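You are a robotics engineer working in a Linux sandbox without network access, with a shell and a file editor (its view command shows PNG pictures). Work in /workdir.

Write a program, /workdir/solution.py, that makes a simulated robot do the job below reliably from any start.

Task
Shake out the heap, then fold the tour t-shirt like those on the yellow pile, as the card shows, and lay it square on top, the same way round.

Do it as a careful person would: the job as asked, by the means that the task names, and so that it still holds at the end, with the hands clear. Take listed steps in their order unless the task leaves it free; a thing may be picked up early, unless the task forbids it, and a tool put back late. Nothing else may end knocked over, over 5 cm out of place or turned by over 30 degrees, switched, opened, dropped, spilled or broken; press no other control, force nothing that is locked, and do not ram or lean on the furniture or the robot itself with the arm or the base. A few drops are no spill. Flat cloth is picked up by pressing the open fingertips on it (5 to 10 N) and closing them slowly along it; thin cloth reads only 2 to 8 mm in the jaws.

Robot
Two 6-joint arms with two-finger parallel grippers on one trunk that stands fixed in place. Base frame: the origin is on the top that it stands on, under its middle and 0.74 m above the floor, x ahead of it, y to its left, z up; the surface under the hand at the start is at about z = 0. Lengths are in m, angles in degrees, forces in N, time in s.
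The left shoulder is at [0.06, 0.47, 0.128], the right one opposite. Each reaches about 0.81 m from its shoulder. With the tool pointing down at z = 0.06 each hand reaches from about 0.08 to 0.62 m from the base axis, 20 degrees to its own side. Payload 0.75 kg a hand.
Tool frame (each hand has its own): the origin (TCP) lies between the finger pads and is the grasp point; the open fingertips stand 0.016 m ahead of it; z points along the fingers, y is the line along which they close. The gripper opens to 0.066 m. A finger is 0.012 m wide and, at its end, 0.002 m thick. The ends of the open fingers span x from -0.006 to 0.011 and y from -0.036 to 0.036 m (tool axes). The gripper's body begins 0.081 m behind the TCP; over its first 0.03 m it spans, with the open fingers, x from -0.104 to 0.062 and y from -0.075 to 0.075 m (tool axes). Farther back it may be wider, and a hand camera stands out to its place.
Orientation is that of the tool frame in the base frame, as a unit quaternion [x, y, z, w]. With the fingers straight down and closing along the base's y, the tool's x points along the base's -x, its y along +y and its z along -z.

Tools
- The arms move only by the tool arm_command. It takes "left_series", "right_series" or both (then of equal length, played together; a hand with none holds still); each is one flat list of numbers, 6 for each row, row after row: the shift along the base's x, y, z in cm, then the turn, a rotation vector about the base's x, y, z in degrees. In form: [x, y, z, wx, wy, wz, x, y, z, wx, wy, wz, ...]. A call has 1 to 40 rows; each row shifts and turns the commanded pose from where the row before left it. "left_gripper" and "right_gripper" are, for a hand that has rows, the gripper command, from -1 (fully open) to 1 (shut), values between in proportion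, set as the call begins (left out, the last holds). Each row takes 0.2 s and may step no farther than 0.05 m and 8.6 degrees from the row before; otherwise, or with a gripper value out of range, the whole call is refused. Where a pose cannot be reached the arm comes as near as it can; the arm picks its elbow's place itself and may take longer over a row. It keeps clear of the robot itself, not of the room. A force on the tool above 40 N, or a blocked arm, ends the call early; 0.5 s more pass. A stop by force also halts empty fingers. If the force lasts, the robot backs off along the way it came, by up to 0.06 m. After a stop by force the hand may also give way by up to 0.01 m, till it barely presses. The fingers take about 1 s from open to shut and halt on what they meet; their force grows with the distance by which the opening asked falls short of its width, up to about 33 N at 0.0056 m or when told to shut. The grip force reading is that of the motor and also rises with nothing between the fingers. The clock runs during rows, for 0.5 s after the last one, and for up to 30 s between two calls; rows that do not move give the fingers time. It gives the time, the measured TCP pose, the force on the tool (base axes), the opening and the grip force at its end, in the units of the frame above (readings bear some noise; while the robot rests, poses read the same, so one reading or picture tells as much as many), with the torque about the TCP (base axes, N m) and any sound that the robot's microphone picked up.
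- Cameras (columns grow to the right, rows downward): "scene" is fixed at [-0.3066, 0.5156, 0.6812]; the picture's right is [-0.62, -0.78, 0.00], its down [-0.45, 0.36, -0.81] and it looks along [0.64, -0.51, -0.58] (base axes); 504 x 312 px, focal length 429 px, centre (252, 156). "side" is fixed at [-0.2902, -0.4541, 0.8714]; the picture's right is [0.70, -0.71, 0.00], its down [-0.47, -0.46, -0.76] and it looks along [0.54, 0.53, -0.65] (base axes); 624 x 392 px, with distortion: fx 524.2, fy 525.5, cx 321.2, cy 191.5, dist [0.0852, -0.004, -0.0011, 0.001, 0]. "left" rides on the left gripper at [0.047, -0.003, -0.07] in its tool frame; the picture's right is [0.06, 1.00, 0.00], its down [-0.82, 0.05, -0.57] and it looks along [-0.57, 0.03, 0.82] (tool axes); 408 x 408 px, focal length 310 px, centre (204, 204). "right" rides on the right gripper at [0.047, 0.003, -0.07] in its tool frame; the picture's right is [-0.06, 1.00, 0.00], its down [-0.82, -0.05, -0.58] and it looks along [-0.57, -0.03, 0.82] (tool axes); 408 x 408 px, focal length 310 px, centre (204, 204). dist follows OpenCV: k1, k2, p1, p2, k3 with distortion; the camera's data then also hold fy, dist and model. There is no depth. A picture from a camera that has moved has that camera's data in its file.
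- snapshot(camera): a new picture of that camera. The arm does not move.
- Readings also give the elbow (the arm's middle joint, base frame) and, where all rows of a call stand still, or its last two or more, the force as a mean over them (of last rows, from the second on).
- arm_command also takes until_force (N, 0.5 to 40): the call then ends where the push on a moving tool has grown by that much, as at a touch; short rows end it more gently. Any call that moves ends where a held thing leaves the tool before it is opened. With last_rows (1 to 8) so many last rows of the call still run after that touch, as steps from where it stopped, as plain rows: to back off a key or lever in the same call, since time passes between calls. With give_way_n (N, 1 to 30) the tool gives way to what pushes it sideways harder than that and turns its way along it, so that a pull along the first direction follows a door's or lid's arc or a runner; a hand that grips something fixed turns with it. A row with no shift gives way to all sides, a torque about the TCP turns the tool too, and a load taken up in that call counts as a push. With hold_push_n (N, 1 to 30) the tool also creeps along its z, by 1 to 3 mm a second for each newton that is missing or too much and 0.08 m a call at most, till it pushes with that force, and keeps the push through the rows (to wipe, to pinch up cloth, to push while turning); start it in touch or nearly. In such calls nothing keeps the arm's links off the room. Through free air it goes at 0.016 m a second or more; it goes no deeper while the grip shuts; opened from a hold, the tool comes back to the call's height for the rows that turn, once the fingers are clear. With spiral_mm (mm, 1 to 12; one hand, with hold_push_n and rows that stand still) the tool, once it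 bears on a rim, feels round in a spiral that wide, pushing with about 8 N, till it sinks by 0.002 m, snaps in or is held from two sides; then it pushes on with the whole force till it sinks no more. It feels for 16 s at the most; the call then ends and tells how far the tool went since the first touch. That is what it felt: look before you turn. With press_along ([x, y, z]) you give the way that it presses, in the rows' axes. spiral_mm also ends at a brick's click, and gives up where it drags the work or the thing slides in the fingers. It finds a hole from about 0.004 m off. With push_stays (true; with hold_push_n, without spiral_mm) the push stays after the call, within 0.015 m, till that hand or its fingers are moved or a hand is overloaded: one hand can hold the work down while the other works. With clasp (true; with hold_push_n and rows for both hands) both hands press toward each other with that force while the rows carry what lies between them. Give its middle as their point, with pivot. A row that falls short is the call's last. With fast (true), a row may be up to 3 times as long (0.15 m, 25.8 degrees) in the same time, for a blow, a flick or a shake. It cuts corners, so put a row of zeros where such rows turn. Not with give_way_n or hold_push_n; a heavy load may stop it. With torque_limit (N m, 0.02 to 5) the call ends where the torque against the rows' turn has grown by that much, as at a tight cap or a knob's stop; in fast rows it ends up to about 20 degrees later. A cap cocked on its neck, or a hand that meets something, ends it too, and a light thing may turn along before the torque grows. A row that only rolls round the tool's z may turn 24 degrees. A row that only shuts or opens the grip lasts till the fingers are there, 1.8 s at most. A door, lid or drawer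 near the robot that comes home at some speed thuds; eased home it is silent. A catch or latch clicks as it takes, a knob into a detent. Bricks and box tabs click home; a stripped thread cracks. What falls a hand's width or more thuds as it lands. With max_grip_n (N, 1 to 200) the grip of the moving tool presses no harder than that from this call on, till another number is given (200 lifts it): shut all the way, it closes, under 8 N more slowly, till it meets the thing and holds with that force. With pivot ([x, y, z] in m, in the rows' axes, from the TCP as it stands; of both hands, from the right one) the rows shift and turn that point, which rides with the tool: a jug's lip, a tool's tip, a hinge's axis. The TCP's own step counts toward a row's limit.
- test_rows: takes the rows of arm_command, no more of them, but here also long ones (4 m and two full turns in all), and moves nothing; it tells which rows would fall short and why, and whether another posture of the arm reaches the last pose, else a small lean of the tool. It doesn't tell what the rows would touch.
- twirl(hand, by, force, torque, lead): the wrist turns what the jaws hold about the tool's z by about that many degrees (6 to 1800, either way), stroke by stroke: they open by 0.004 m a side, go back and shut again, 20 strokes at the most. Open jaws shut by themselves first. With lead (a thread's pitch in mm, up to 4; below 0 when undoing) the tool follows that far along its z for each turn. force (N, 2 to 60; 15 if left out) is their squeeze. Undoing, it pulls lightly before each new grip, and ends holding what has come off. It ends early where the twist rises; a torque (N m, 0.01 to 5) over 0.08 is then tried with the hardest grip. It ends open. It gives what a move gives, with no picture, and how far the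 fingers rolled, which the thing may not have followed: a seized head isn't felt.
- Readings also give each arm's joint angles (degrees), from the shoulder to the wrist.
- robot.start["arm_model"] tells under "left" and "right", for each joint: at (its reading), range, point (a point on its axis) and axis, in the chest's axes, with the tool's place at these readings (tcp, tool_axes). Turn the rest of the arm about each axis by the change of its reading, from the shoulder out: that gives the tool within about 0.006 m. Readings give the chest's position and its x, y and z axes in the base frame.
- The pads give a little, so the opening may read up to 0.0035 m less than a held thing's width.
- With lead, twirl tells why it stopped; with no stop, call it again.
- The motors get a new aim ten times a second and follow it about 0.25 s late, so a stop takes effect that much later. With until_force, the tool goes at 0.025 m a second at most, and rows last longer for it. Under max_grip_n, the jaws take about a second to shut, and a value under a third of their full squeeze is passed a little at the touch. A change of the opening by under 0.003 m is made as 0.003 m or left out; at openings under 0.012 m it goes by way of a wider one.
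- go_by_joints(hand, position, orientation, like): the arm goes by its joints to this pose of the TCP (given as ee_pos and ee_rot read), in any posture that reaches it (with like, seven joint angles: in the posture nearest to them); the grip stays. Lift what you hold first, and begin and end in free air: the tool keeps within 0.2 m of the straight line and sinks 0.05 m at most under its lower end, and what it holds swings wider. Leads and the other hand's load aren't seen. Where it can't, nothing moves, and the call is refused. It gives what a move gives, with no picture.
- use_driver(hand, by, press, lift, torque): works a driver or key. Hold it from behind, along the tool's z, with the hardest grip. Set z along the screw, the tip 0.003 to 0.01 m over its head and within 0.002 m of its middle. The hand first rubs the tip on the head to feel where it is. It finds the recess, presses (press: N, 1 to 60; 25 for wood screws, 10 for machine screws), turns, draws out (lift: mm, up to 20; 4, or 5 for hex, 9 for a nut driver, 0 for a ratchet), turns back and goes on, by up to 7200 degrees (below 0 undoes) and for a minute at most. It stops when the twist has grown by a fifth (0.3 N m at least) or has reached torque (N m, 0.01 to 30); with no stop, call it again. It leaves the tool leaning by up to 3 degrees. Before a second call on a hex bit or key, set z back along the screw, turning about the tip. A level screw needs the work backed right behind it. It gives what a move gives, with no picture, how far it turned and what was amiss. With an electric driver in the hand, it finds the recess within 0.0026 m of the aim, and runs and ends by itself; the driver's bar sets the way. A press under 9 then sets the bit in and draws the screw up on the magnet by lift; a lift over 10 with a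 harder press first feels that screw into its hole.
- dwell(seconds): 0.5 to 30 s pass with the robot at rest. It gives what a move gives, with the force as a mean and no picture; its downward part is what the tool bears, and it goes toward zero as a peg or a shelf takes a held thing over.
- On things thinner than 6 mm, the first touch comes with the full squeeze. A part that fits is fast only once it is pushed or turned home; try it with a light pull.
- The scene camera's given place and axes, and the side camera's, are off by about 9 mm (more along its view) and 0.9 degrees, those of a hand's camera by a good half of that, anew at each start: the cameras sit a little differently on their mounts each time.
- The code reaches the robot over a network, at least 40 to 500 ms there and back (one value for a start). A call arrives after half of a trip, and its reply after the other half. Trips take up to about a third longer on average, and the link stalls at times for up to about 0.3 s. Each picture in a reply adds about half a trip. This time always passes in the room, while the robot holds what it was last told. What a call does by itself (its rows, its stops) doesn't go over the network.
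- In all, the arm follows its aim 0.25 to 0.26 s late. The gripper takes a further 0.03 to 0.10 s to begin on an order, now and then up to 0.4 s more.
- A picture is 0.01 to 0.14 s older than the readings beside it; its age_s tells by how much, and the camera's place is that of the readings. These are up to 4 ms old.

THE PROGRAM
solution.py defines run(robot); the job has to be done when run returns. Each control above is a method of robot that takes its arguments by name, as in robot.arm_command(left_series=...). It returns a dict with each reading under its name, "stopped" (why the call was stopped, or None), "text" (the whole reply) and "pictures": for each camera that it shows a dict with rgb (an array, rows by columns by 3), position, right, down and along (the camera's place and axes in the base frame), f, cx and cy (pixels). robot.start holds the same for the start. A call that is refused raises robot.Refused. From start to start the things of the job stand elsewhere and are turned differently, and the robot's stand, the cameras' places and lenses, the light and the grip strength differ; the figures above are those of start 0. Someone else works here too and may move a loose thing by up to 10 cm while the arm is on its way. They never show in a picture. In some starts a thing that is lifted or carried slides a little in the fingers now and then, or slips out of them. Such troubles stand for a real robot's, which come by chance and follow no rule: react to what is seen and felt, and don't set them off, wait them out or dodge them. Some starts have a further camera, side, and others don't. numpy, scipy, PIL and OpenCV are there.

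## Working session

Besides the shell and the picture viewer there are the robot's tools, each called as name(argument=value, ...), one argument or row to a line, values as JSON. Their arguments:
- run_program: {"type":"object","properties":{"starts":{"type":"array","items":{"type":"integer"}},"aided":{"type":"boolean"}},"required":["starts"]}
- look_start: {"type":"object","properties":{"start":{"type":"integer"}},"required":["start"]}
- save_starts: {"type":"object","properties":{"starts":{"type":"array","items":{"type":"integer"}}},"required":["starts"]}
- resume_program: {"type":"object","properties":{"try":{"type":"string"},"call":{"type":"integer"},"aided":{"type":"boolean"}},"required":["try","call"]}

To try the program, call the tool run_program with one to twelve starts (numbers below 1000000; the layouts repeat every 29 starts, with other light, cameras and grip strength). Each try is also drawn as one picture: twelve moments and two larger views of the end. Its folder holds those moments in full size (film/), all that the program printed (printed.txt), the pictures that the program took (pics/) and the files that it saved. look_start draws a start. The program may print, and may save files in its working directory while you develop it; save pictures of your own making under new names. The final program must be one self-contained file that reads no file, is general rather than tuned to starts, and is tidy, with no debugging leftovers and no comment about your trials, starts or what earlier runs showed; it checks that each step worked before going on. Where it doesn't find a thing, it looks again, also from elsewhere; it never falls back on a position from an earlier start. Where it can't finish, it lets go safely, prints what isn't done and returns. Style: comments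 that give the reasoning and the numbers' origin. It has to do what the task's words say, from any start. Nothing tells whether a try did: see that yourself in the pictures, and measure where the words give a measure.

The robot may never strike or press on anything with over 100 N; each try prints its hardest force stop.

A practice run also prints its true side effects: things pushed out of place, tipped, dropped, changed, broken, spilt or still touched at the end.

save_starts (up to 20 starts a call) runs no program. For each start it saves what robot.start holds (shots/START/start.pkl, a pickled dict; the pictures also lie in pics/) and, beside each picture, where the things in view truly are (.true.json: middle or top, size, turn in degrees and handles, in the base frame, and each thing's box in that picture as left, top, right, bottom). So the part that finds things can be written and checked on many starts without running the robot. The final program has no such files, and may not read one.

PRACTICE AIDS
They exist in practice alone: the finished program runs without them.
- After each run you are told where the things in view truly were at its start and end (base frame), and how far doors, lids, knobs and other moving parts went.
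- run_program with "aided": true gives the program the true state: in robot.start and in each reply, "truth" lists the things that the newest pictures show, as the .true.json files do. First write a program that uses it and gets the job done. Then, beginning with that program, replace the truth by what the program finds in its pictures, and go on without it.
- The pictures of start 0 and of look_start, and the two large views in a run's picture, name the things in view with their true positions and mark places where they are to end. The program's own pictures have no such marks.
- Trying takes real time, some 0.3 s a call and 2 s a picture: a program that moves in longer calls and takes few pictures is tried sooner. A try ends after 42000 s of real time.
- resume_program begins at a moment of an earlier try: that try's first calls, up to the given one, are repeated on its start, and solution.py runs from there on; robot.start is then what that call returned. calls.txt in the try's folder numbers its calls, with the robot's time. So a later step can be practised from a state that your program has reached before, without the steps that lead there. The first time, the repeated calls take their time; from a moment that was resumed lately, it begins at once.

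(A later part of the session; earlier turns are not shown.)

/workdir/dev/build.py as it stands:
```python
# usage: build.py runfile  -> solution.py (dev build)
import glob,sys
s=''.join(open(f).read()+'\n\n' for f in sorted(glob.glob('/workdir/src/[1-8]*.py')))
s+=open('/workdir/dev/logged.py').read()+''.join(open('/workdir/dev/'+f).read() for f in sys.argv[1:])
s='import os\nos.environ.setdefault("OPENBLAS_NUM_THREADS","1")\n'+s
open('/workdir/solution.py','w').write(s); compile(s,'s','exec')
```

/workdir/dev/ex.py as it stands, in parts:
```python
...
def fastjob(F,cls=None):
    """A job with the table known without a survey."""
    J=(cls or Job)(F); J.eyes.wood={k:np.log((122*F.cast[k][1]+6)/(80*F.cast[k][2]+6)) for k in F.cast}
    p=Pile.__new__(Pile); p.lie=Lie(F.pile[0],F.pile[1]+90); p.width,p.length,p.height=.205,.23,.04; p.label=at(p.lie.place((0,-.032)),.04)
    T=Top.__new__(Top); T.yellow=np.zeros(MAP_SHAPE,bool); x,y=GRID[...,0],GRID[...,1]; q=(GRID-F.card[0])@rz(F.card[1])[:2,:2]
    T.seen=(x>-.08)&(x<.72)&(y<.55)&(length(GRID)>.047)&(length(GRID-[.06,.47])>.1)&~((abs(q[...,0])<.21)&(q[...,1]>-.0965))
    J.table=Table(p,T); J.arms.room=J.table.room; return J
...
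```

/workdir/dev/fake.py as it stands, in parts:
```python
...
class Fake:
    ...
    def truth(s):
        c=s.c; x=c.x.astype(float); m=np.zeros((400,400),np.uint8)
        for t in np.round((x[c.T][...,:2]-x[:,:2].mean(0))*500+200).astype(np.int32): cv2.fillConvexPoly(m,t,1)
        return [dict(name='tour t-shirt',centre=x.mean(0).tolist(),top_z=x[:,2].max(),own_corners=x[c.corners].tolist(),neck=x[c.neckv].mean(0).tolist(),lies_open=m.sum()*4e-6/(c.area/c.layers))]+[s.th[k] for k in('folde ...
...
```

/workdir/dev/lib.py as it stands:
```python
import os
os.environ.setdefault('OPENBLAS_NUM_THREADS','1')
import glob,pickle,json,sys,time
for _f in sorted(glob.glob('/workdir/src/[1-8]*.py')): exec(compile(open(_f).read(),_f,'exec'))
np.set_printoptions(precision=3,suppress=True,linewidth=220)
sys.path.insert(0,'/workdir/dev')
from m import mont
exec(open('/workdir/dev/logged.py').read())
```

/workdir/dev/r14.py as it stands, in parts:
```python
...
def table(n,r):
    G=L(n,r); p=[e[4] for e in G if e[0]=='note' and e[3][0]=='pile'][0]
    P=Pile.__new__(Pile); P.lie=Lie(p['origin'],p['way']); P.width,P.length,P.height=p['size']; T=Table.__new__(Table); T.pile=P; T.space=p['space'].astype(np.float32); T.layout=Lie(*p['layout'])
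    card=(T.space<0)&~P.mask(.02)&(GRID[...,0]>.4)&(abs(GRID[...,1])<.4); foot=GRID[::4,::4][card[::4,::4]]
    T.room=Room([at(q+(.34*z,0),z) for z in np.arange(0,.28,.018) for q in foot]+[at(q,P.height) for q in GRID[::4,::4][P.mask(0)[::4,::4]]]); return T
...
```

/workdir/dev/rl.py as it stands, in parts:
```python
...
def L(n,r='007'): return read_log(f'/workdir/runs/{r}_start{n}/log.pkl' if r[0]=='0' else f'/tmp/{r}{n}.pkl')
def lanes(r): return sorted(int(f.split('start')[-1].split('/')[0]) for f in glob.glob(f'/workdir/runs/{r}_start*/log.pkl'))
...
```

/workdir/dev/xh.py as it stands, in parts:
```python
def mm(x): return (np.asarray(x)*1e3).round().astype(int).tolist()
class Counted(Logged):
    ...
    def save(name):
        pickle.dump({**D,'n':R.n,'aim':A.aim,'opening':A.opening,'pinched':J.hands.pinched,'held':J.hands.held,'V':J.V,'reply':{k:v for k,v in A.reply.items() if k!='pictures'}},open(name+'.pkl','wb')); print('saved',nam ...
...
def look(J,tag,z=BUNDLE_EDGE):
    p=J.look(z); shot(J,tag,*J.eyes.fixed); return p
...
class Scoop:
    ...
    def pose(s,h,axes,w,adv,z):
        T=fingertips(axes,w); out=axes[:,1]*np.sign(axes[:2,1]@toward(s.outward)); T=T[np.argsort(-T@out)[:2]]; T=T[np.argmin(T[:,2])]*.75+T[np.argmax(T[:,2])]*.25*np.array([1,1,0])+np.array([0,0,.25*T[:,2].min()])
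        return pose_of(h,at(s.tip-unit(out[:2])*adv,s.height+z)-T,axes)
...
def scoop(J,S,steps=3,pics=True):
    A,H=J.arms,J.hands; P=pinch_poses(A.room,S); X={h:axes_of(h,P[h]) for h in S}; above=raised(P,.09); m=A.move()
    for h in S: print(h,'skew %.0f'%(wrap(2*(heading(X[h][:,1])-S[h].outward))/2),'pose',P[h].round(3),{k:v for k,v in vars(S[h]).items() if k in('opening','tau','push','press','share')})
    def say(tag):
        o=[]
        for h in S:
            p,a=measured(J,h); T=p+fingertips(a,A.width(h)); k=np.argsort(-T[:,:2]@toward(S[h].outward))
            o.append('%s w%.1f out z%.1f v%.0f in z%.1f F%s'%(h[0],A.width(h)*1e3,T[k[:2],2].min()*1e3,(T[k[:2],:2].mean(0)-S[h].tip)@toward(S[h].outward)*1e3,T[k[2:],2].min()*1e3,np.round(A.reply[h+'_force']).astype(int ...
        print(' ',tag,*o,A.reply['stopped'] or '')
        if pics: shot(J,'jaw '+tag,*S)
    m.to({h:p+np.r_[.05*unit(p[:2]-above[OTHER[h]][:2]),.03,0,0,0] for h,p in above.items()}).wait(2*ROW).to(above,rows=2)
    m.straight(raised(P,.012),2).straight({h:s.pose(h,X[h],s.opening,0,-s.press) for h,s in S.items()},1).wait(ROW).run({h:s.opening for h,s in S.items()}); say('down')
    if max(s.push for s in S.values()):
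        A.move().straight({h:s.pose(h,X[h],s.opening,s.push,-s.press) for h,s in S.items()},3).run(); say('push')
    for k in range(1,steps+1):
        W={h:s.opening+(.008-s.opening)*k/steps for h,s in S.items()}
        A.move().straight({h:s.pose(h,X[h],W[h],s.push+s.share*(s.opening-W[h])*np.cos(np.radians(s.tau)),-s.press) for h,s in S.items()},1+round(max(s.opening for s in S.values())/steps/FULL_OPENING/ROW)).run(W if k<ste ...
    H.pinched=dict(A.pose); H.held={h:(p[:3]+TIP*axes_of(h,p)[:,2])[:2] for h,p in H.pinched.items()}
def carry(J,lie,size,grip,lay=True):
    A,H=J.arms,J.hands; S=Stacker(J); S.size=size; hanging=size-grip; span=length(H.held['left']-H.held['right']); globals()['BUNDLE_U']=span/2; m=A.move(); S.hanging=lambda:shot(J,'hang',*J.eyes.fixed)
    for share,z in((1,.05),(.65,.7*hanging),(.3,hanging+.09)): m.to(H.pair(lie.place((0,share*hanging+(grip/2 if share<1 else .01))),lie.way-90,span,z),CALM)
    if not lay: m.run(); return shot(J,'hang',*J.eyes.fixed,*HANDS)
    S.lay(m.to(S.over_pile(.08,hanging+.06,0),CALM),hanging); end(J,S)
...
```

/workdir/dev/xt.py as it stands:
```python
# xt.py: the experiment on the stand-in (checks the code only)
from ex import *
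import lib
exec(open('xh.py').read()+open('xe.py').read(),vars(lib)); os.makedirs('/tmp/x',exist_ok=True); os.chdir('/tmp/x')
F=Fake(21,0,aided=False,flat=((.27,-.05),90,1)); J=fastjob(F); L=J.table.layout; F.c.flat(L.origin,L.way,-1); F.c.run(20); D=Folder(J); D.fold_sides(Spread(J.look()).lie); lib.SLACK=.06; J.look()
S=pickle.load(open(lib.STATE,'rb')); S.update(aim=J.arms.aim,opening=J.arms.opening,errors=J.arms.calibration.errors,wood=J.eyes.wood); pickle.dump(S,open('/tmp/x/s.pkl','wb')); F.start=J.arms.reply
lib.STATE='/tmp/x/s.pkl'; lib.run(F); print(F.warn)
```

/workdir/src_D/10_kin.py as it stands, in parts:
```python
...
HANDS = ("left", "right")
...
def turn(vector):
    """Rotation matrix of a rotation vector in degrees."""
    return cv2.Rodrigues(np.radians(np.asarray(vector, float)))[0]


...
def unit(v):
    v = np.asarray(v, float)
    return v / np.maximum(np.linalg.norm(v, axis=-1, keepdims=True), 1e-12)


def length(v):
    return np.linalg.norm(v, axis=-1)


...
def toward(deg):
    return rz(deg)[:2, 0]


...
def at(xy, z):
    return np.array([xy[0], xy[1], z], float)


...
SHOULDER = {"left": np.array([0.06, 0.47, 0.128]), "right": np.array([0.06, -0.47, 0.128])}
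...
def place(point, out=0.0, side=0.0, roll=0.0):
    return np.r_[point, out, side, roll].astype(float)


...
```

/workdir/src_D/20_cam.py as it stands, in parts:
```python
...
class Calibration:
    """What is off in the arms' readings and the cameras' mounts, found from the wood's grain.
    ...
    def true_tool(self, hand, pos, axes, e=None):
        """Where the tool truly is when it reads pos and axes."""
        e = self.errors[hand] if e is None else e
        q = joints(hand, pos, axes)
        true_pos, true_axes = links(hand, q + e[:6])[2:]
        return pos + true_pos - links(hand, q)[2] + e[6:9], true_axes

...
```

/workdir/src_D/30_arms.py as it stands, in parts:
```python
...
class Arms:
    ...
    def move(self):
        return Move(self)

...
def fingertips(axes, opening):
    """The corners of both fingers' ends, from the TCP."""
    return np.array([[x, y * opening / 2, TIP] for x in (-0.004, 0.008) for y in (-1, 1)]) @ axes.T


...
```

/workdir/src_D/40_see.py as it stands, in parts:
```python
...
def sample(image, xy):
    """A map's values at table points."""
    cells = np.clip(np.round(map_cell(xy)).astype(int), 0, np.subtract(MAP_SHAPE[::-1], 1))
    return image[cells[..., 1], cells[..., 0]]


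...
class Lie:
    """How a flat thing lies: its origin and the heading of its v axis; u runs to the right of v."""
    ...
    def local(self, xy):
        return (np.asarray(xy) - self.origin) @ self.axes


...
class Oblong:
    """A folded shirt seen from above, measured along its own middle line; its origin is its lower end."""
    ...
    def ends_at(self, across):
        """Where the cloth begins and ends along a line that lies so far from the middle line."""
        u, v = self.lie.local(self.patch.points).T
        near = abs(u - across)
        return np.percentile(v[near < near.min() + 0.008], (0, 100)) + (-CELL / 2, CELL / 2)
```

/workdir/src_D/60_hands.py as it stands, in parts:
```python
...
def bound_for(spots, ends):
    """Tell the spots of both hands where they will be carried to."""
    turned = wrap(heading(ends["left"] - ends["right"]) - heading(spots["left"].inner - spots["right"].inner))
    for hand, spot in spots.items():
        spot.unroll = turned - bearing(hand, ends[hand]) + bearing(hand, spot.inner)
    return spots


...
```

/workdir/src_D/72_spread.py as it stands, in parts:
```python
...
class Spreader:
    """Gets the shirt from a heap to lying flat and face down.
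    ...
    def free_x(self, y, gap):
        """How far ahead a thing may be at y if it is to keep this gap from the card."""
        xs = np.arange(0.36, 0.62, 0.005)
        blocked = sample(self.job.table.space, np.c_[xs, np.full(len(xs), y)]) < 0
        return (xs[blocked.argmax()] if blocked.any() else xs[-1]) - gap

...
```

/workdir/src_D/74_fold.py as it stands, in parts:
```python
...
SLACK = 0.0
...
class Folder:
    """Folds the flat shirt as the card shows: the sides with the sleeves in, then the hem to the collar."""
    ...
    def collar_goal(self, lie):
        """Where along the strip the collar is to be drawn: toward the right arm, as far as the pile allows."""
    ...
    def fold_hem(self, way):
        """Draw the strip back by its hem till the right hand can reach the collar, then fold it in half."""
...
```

View /workdir/view/a.jpg

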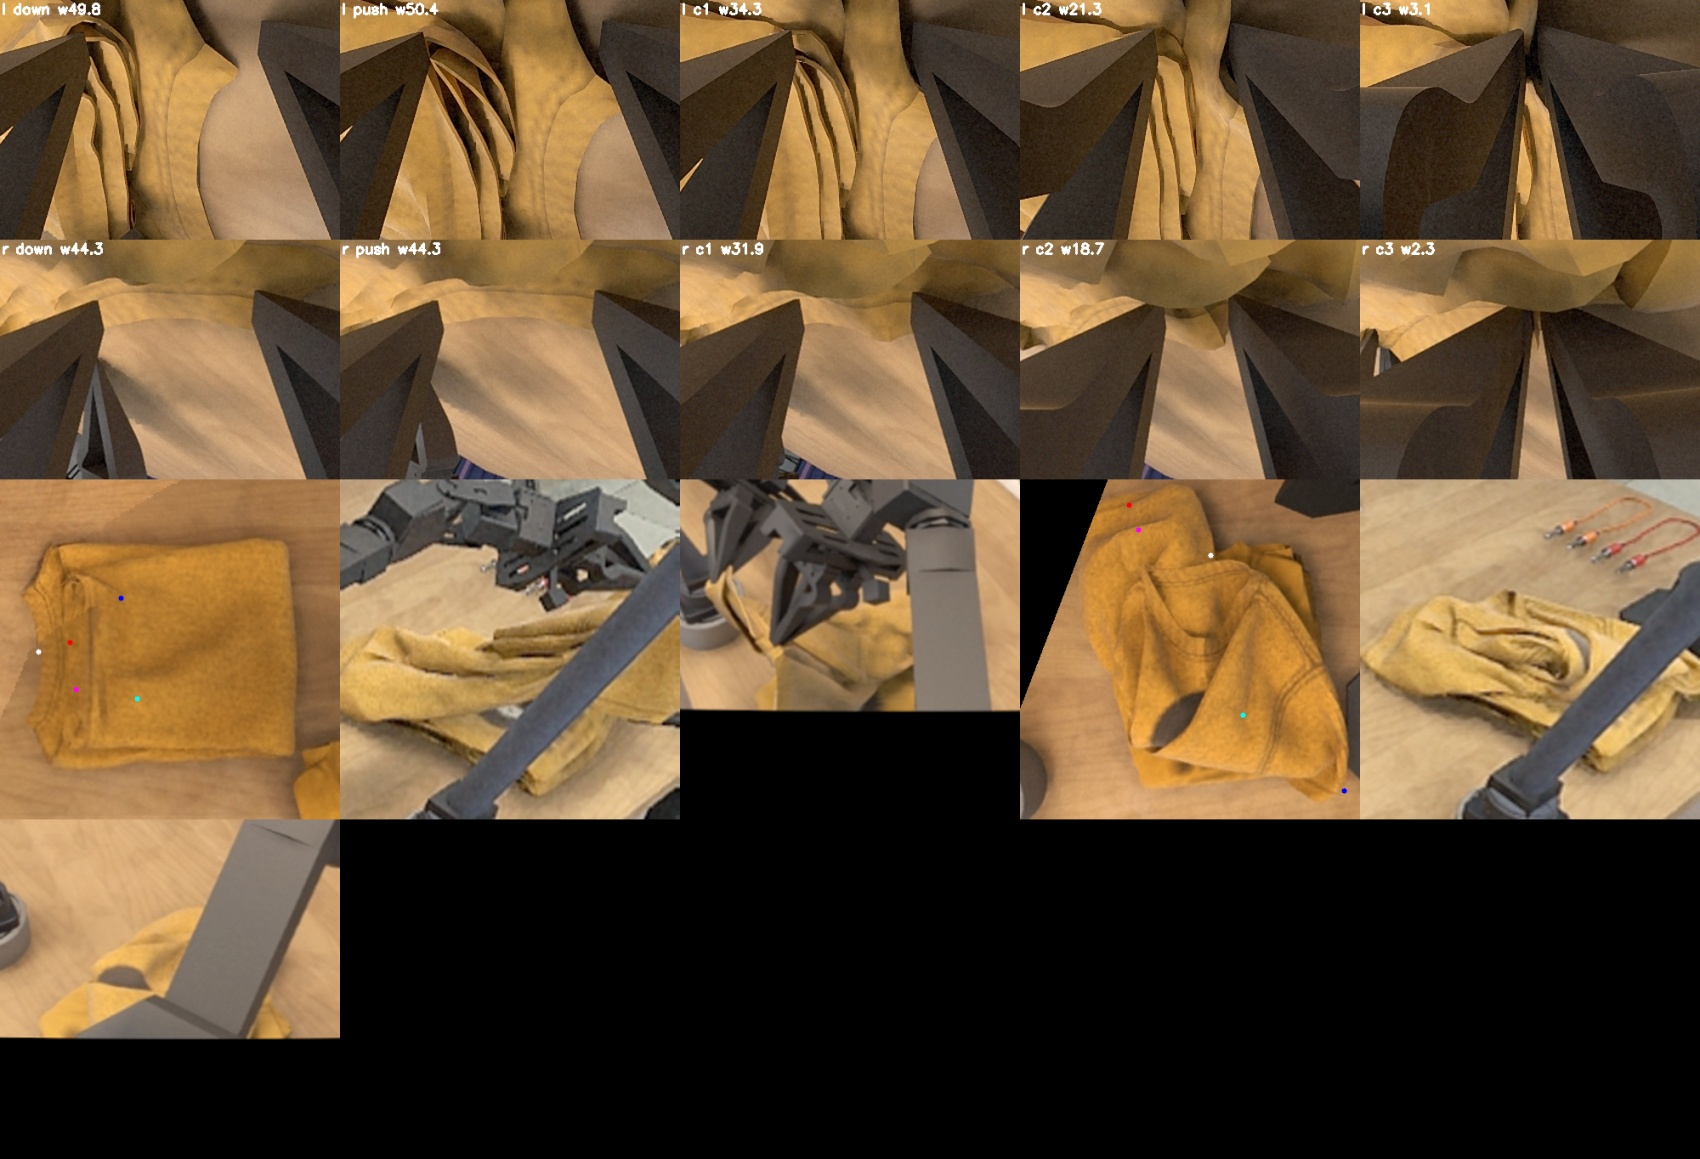

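```bash
cd /workdir/dev; cat > x1.py <<'E'
from ex import *
ims=[]
for n in range(29):
    if n==22: continue
    F=Fake(n,0,aided=False,flat=((.27,-.05),90,1)); J=fastjob(F); T=J.table; L=T.layout; D=Folder(J); v=D.collar_goal(L); c=L.place((0,v)); o=[]
    for dw in(0,10,20):
        # the collar follows the line from its place to the hands
        top=L.place((0,.472)); lie=Lie(top,L.way+dw); d=.25
        ac=np.linspace(-.1,.1,9)
        while d<.5 and min(sample(T.space,lie.place(np.c_[ac,np.full(9,-d-k)])).min() for k in(.245,.2,.15))>-.002: d+=.005
        q=lie.place((-.062,-d)); o.append('%d: y%.3f r%.3f'%(dw,lie.place((0,-d))[1],length(q-SHOULDER['right'][:2])))
    print(n,'pile',T.pile.lie.origin,round(T.pile.lie.way),'lay',L.origin,L.way,'card %.2f'%Spreader(J).free_x(-.1,0),*o)
E
python3 x1.py; cat > x2.py <<'E'
# sag of the hands at rest in free air, and contact heights at pinches
from rl import *
A=[];B=[]
for n in lanes('011'):
    G=L(n,'011'); rd=lambda r:{h:(np.array(r[h+'_ee_pos'],float),Rotation.from_quat(r[h+'_ee_rot']).as_matrix()) for h in HANDS}; aim=rd(G[0][4]); C=Calibration(['left','right','scene','side']); st=''
    for k,t,w,a,r in G[1:]:
        if k=='note' and a[0]=='cal': C.errors=r['errors']
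        if k=='go_by_joints': aim[a['hand']]=(np.array(a['position']),Rotation.from_quat(a['orientation']).as_matrix())
        if k!='arm_command': continue
        for h in HANDS:
            S=np.reshape(a.get(h+'_series',[]),(-1,6))
            for row in S: aim[h]=(aim[h][0]+row[:3]/100,turn(row[3:])@aim[h][1])
            if len(S) and not r['stopped'] and t>20:
                p,ax=C.true_tool(h,*aim[h]); q,bx=C.true_tool(h,*rd(r)[h]); w=r[h+'_width']; zc=(p+fingertips(ax,w))[:,2].min(); zm=(q+fingertips(bx,w))[:,2].min(); rr=length(p[:2]-SHOULDER[h][:2])
                if .012<zc<.07: A.append((rr,zm-zc,r[h+'_force'][2]))
                if zc<0 and w>.02: B.append((rr,zc,zm,r[h+'_force'][2]))
        if r['stopped']: aim=rd(r)
A=np.array(A);B=np.array(B)
for lo in np.arange(.15,.7,.07):
    a=A[(A[:,0]>lo)&(A[:,0]<lo+.07)]; b=B[(B[:,0]>lo)&(B[:,0]<lo+.07)]
    print('r%.2f'%lo,'free n%d sag %.1f sd %.1f Fz %.1f'%(len(a),a[:,1].mean()*1e3,a[:,1].std()*1e3,a[:,2].mean()) if len(a) else '','| pinch n%d cmd %.1f z %.1f sd %.1f Fz %.1f sd %.1f'%(len(b),b[:,1].mean()*1e3,b[:,2].mean()*1e3,b[:,2].std()*1e3,b[:,3].mean(),b[:,3].std()) if len(b) else '')
E
python3 x2.py
```

```text
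0 pile [ 0.061 -0.228] 16 lay [ 0.265 -0.08 ] 82 card 0.47 0: y0.105 r0.608 10: y-0.012 r0.507 20: y0.143 r0.655
1 pile [ 0.168 -0.239] -28 lay [ 0.305 -0.065] 94 card 0.51 0: y0.112 r0.602 10: y0.105 r0.604 20: y0.177 r0.673
2 pile [ 0.12  -0.251] -5 lay [ 0.305 -0.095] 90 card 0.54 0: y0.092 r0.591 10: y-0.115 r0.438 20: y0.142 r0.651
3 pile [ 0.153 -0.239] -7 lay [ 0.28 -0.09] 90 card 0.51 0: y0.112 r0.603 10: y0.111 r0.607 20: y0.147 r0.645
4 pile [ 0.156 -0.243] 9 lay [ 0.295 -0.08 ] 90 card 0.56 0: y0.127 r0.622 10: y-0.100 r0.444 20: y0.157 r0.660
5 pile [ 0.115 -0.21 ] 15 lay [ 0.34 -0.04] 94 card 0.54 0: y-0.018 r0.497 10: y0.125 r0.637 20: y0.202 r0.710
6 pile [ 0.164 -0.195] 7 lay [ 0.33  -0.045] 90 card 0.53 0: y0.167 r0.670 10: y0.132 r0.646 20: y0.192 r0.706
7 pile [ 0.119 -0.227] -7 lay [ 0.29  -0.085] 86 card 0.51 0: y0.112 r0.613 10: y0.033 r0.551 20: y0.146 r0.657
8 pile [ 0.16 -0.22] 11 lay [ 0.305 -0.06 ] 98 card 0.51 0: y0.160 r0.640 10: y0.113 r0.603 20: y0.187 r0.673
9 pile [ 0.138 -0.21 ] 14 lay [ 0.335 -0.045] 90 card 0.55 0: y0.147 r0.653 10: y0.033 r0.568 20: y0.192 r0.709
10 pile [ 0.182 -0.192] -16 lay [ 0.33  -0.045] 90 card 0.55 0: y0.147 r0.651 10: y0.136 r0.650 20: y0.192 r0.706
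11 pile [ 0.177 -0.208] 14 lay [ 0.33  -0.045] 90 card 0.52 0: y0.167 r0.670 10: y0.146 r0.658 20: y0.192 r0.706
12 pile [ 0.182 -0.245] 28 lay [ 0.295 -0.065] 94 card 0.50 0: y0.146 r0.632 10: y0.105 r0.601 20: y0.177 r0.670
13 pile [ 0.185 -0.198] -10 lay [ 0.355 -0.04 ] 98 card 0.56 0: y0.155 r0.650 10: y0.152 r0.656 20: y0.207 r0.710
14 pile [ 0.193 -0.25 ] 26 lay [ 0.32  -0.065] 90 card 0.55 0: y0.137 r0.638 10: y-0.007 r0.528 20: y0.172 r0.684
15 pile [ 0.117 -0.196] 16 lay [ 0.345 -0.03 ] 94 card 0.53 0: y-0.003 r0.513 10: y0.193 r0.696 20: y0.212 r0.721
16 pile [ 0.104 -0.204] 4 lay [ 0.325 -0.055] 90 card 0.52 0: y0.077 r0.583 10: y0.126 r0.639 20: y0.182 r0.695
17 pile [ 0.148 -0.211] 13 lay [ 0.325 -0.05 ] 90 card 0.52 0: y0.162 r0.664 10: y0.117 r0.631 20: y0.187 r0.700
18 pile [ 0.14  -0.222] 13 lay [ 0.315 -0.06 ] 94 card 0.51 0: y0.156 r0.647 10: y0.125 r0.625 20: y0.182 r0.682
19 pile [ 0.168 -0.209] 6 lay [ 0.33  -0.055] 90 card 0.53 0: y0.152 r0.656 10: y0.107 r0.624 20: y0.182 r0.697
20 pile [ 0.13  -0.251] 0 lay [ 0.265 -0.1  ] 90 card 0.51 0: y0.102 r0.590 10: y-0.120 r0.410 20: y0.137 r0.630
21 pile [ 0.128 -0.231] 10 lay [ 0.32  -0.065] 90 card 0.54 0: y0.137 r0.638 10: y-0.026 r0.513 20: y0.172 r0.684
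23 pile [ 0.106 -0.189] 7 lay [ 0.335 -0.04 ] 90 card 0.52 0: y0.002 r0.518 10: y0.156 r0.669 20: y0.197 r0.713
24 pile [ 0.155 -0.215] 16 lay [ 0.315 -0.055] 90 card 0.52 0: y0.167 r0.666 10: y0.067 r0.585 20: y0.182 r0.691
25 pile [ 0.186 -0.244] 24 lay [ 0.31  -0.065] 90 card 0.51 0: y0.137 r0.635 10: y0.097 r0.607 20: y0.172 r0.680
26 pile [ 0.177 -0.241] 9 lay [ 0.315 -0.075] 90 card 0.52 0: y0.127 r0.627 10: y0.077 r0.592 20: y0.162 r0.673
27 pile [ 0.152 -0.238] 17 lay [ 0.305 -0.07 ] 90 card 0.51 0: y0.142 r0.639 10: y0.102 r0.609 20: y0.167 r0.673
28 pile [ 0.158 -0.17 ] 1 lay [ 0.315 -0.045] 90 card 0.51 0: y0.177 r0.675 10: y0.171 r0.674 20: y0.192 r0.700
r0.15 free n2 sag 33.0 sd 28.9 Fz -1.2 | pinch n17 cmd -6.2 z 8.4 sd 16.0 Fz 14.9 sd 12.1
r0.22 free n10 sag 5.2 sd 5.0 Fz 5.1 | pinch n5 cmd -2.0 z 13.4 sd 8.8 Fz 3.3 sd 2.7
r0.29 free n91 sag 2.0 sd 2.3 Fz 1.5 | pinch n2 cmd -2.0 z 3.7 sd 0.5 Fz 15.7 sd 2.8
r0.36 free n9 sag 7.5 sd 15.7 Fz 0.9 | pinch n30 cmd -4.4 z 3.1 sd 1.1 Fz 9.7 sd 3.8
r0.43 free n13 sag -0.5 sd 3.0 Fz 1.4 | pinch n39 cmd -2.0 z 3.5 sd 1.4 Fz 9.8 sd 4.2
r0.50 free n9 sag 8.5 sd 18.8 Fz 0.5 | pinch n44 cmd -3.6 z 3.1 sd 1.4 Fz 10.8 sd 3.3
r0.57 free n7 sag 1.1 sd 8.7 Fz 5.0 | pinch n63 cmd -3.1 z 3.3 sd 2.0 Fz 9.0 sd 2.3
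r0.64 free n9 sag 5.6 sd 8.8 Fz 8.0 | pinch n5 cmd -2.1 z 3.3 sd 0.5 Fz 8.7 sd 2.2
```

```bash
cd /workdir/dev; cat >> xh.py <<'E'
class Meet(Scoop):
    """the outer tip lands clear of the outline and travels to the meeting point"""
    def __init__(s,meet,mask,outward,o,tau,clear=.007,lag=.012,**k):
        Scoop.__init__(s,meet,outward,o,tau,**k); s.meet,s.mask,s.clear,s.lag=np.array(meet),mask,clear,lag
    def aim(s,out):
        d=np.arange(0,.06,.001); far=d[sample(s.mask,s.meet+d[:,None]*unit(out[:2]))].max()+s.clear; s.tip=s.meet+far*unit(out[:2]); s.push=max(far+s.lag-s.share*(s.opening-.008)*np.cos(np.radians(s.tau)),0)
    def pose(s,h,axes,w,adv,z):
        s.aim(axes[:,1]*np.sign(axes[:2,1]@toward(s.outward))); return Scoop.pose(s,h,axes,w,adv,z)
def hem(J,way,short=.02):
    global HEM_SHORT
    HEM_SHORT=short; F=Folder(J); way=F.fold_hem(way); p=look(J,'hem'); b=Oblong(p,way); size=np.mean([b.ends_at(s*.062)[1] for s in(1,-1)]); t=J.R.truth.get('tour t-shirt')
    print('bundle',b.lie.origin,round(b.lie.way),mm(size),mm(b.widths[::4]),t and mm(b.lie.local(np.array(t['own_corners'][:2]+[t['neck']])[:,:2])))
    J.V.update(b=(b.lie.origin,b.lie.way),size=size,mask=p.mask); J.save('bundle')
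def bound(J,S): return bound_for(S,{h:J.table.pile.lie.place((s*.062,.07)) for h,s in zip(HANDS,(-1,1))})
E
sed -i 's/^    for h in S: print(h,.skew/    for h in S: S[h].pose(h,X[h],.05,0,0); print(h,'"'"'skew/' xh.py
python3 - <<'E'
s=open('/workdir/dev/xh.py').read()
s=s.replace("T=T[np.argsort(-T@out)[:2]]; T=T[np.argmin(T[:,2])]*.75+T[np.argmax(T[:,2])]*.25*np.array([1,1,0])+np.array([0,0,.25*T[:,2].min()])","T=T[np.argsort(-T@out)[:2]]; k=np.clip(.5+np.ptp(T[:,2])/.006,.5,1); T=T[np.argsort(T[:,2])]; T=at(k*T[0]+(1-k)*T[1],T[0,2])")
s=s.replace("{k:v for k,v in vars(S[h]).items() if","{k:round(float(v),3) for k,v in vars(S[h]).items() if")
s=s.replace("(T[k[:2],:2].mean(0)-S[h].tip)@toward(S[h].outward)*1e3","length(T[k[:2],:2][np.argmin(T[k[:2],2])]-(T0.setdefault(h,T[k[:2],:2][np.argmin(T[k[:2],2])])))*1e3").replace("m=A.move()\n    for h in S","m=A.move(); T0={}\n    for h in S")
open('/workdir/dev/xh.py','w').write(s)
E
cat > xe.py <<'E'
STATE='/workdir/st/s21.pkl'; SLACK=.015
def experiment(J):
    hem(J,90,-.008); lie=Lie(*J.V['b']); E=J.V['size']; M=J.V['mask']
    S={'left':Meet(lie.place((.062,E-.026)),M,lie.way,.06,20,press=.001),'right':Meet(lie.place((-.062,E-.026)),M,lie.way,.06,20,press=.003)}
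    scoop(J,bound(J,S)); J.save('held'); carry(J,lie,E,.03)
E
python3 xt.py && python3 build.py xh.py xe.py
```

```text
bundle [ 0.334 -0.114] 88 247 [171, 176, 186] None
saved bundle 111 t48
left skew -0 pose [  0.4     0.113   0.025  14.082 -14.202 135.242] {'opening': 0.06, 'tau': 20.0, 'push': 0.018, 'press': 0.001, 'share': 0.5}
right skew 50 pose [  0.269   0.118   0.027  15.602 -26.621  17.802] {'opening': 0.06, 'tau': 20.0, 'push': 0.023, 'press': 0.003, 'share': 0.5}
  down l w60.0 out z-0.0 v0 in z20.5 F[0, 0, 2] r w60.0 out z-0.0 v0 in z20.5 F[0, 0, 5] 
  push l w60.0 out z-0.0 v17 in z20.5 F[0, 0, 2] r w60.0 out z-0.0 v22 in z20.5 F[0, 0, 5] 
  c1 l w42.7 out z-0.0 v26 in z14.6 F[0, 0, 2] r w42.7 out z0.0 v31 in z14.6 F[0, 0, 5] 
  c2 l w25.3 out z0.0 v34 in z8.7 F[0, 0, 2] r w25.3 out z0.0 v39 in z8.7 F[0, 0, 5] 
  c3 l w2.0 out z0.0 v45 in z0.7 F[0, 0, 0] r w2.0 out z4.2 v49 in z-0.3 F[0, 0, 3] 
saved held 126 t61
the print does not show on top
{'arms': (0.004, 38.0)}
```

resume_program(
  try="011_start21",
  call=96,
  aided=true,
)

```text
start 21: the program ran to its end; ended at 226 s after 41 calls; force stops 0; side effects: none; picture: runs/015_start21/film.png
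truly, at the start (base frame, m): tour t-shirt middle [0.177, 0.139, 0.035], its own corners (two of the hem, then the upper outer ends) [[0.152, 0.199, 0.001], [0.199, 0.148, 0.001], [0.165, 0.033, 0.002], [0.137, 0.115, 0.001]], the middle of its top edge [0.156, 0.124, 0.078], 17% lying open; orange patch plug middle [0.328, -0.539, 0.007], turned 11.0 degrees; orange patch plug middle [0.292, -0.539, 0.007], turned 172.0 degrees; red patch plug middle [0.253, -0.539, 0.007], turned 8.0 degrees; red patch plug middle [0.217, -0.539, 0.007], turned 155.0 degrees; orange patch lead middle [0.31, -0.65, 0.003]; red patch lead middle [0.235, -0.65, 0.003]; folded tour t-shirt middle [0.128, -0.231, 0.031], turned -80.0 degrees; folded tour t-shirt middle [0.124, -0.238, 0.01], turned -82.0 degrees; folding card middle [0.625, -0.137, 0.133], turned -88.0 degrees
truly, at the end (base frame, m): tour t-shirt middle [0.125, -0.242, 0.056], its own corners (two of the hem, then the upper outer ends) [[0.245, -0.204, 0.059], [0.208, -0.232, 0.063], [0.121, -0.198, 0.055], [0.136, -0.291, 0.058]], the middle of its top edge [0.217, -0.217, 0.063], 26% lying open; folded tour t-shirt middle [0.128, -0.231, 0.031], turned -80.0 degrees; folded tour t-shirt middle [0.124, -0.238, 0.01], turned -82.0 degrees
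bundle [ 0.335 -0.097] 95 235 [200, 205, 211] [[16, 216], [-33, 221], [3, 220]]
saved bundle 111 t196
left skew 0 pose [  0.375   0.12    0.025  16.03  -11.96  126.727] {'opening': 0.06, 'tau': 20.0, 'push': 0.015, 'press': 0.001, 'share': 0.5}
right skew 30 pose [  0.245   0.115   0.027  13.436 -32.893  31.728] {'opening': 0.06, 'tau': 20.0, 'push': 0.024, 'press': 0.003, 'share': 0.5}
  down l w59.7 out z3.2 v0 in z23.9 F[0, 0, 10] r w58.4 out z3.9 v0 in z24.5 F[-2, 0, 9] 
  push l w59.7 out z3.1 v7 in z23.8 F[-3, 4, 11] r w60.1 out z3.8 v6 in z23.8 F[-1, 12, 7] 
  c1 l w42.5 out z3.0 v17 in z17.6 F[-3, 4, 10] r w41.0 out z3.5 v18 in z17.4 F[-4, 0, 5] 
  c2 l w23.3 out z3.0 v29 in z11.1 F[0, 2, 11] r w25.0 out z3.4 v28 in z12.1 F[-3, -1, 10] 
  c3 l w7.9 out z6.1 v39 in z8.9 F[1, 1, 9] r w6.2 out z12.3 v42 in z6.4 F[-3, -3, 8] 
saved held 126 t210
off[4, -6] th33 out[1, -3, 7, 13]
```

```bash
cd /workdir/dev; python3 xv.py 015
```

```text
(no output)
```

View /workdir/view/a.jpg

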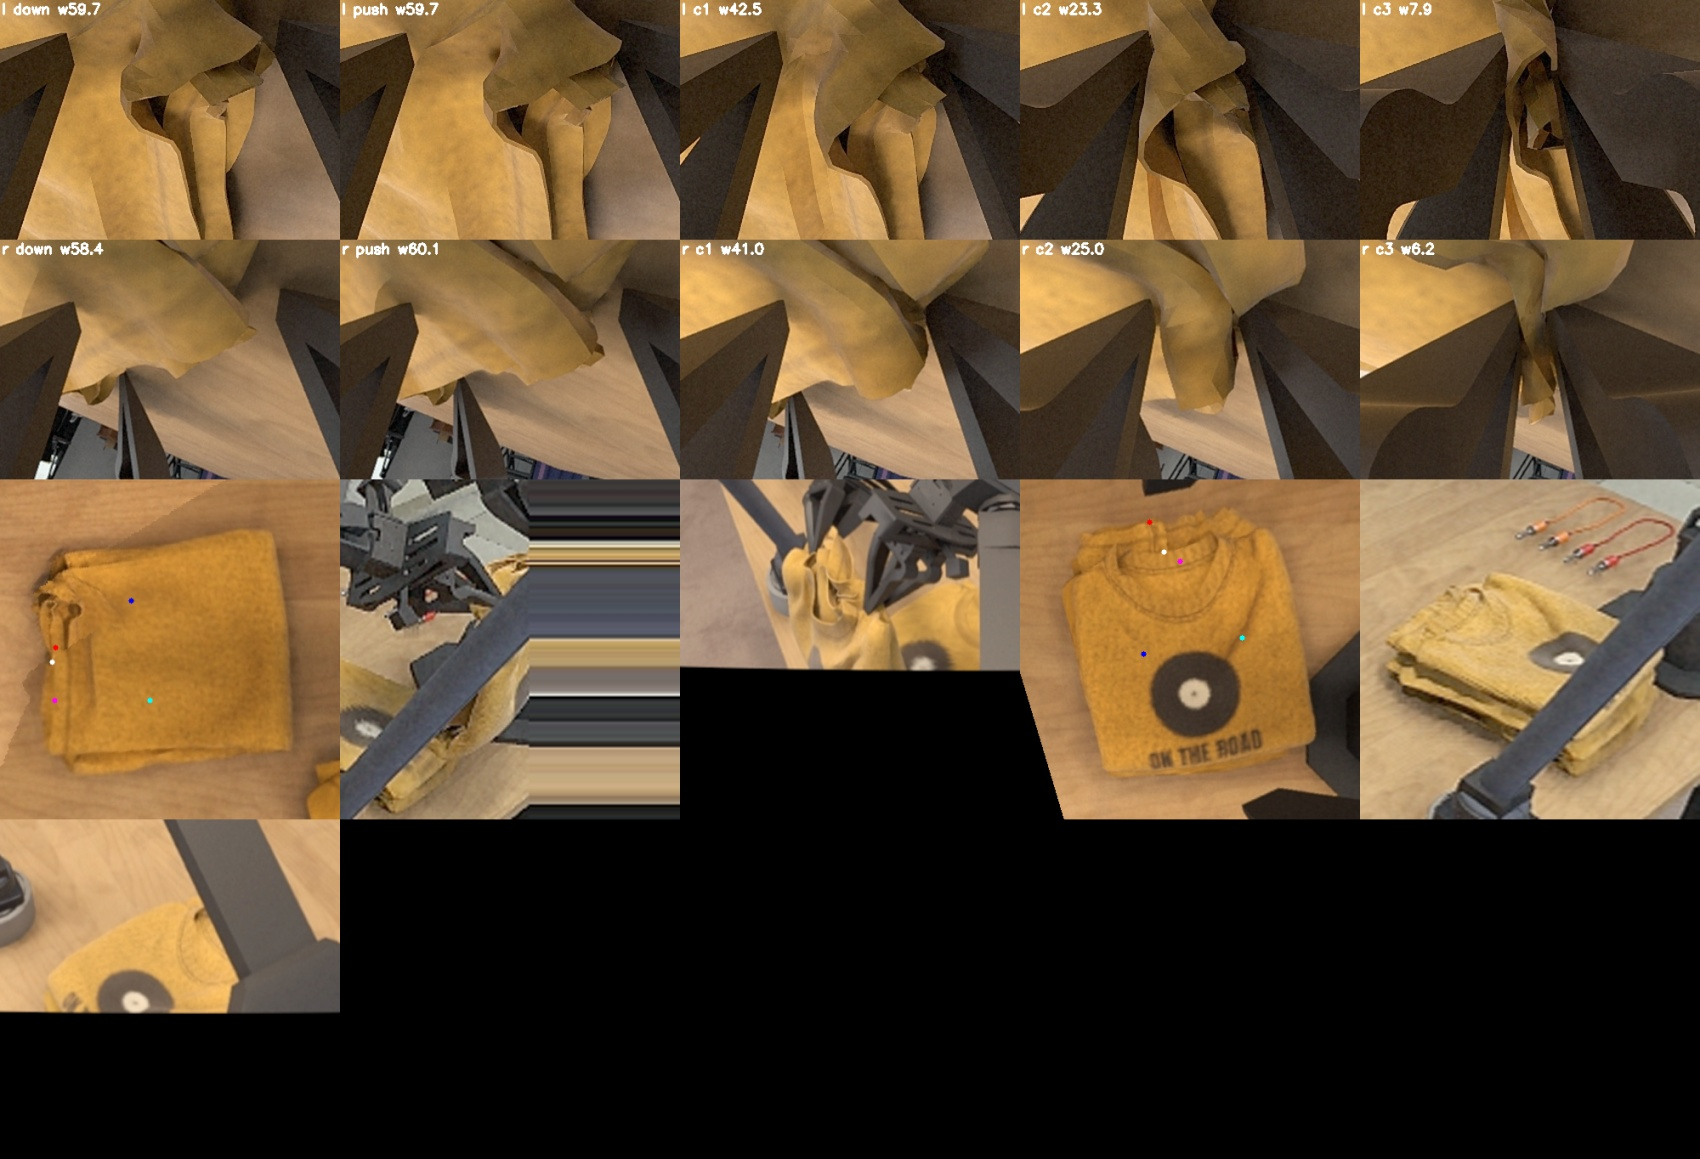

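```bash
cd /workdir/dev; ls ../runs/015_start21/film; python3 - <<'E'
from rl import *
G=L(21,'015'); print([e[4]['truth'] for e in G if e[0]=='note' and e[3][0]=='look' and e[3][1]=='end'])
F=sorted(glob.glob('/workdir/runs/015_start21/film/*')); im=cv2.imread('/workdir/runs/015_start21/film.png'); print(im.shape)
P=[e[4]['pictures'][e[3]['camera']]['rgb'][...,::-1] for e in G if e[0]=='snapshot' and e[1]>222 and e[3]['camera']=='right']
a=np.hstack([cv2.resize(p,(700,700),interpolation=cv2.INTER_CUBIC) for p in P[:2]]); h=im.shape[0]; b=im[int(h*.58):]; b=cv2.resize(b,(1400,int(b.shape[0]*1400/b.shape[1])))
cv2.imwrite('/workdir/view/a.jpg',np.vstack([a,b]))
E
```

```text
00_179s.png
01_189s.png
02_189s.png
03_189s.png
04_197s.png
05_197s.png
06_208s.png
07_208s.png
08_216s.png
09_226s.png
10_226s.png
11_226s.png
[{'name': 'tour t-shirt', 'centre': [0.125, -0.242, 0.056], 'corners': [[0.268, -0.28, 0.046], [0.24, -0.135, 0.042], [0.018, -0.158, 0.051], [0.043, -0.356, 0.054]], 'top_z': 0.08, 'own_corners': [[0.245, -0.204, 0.059], [0.208, -0.232, 0.063], [0.121, -0.198, 0.055], [0.136, -0.291, 0.058]], 'lies_open': 0.26, 'neck': [0.217, -0.217, 0.063]}]
(1000, 1280, 3)
```

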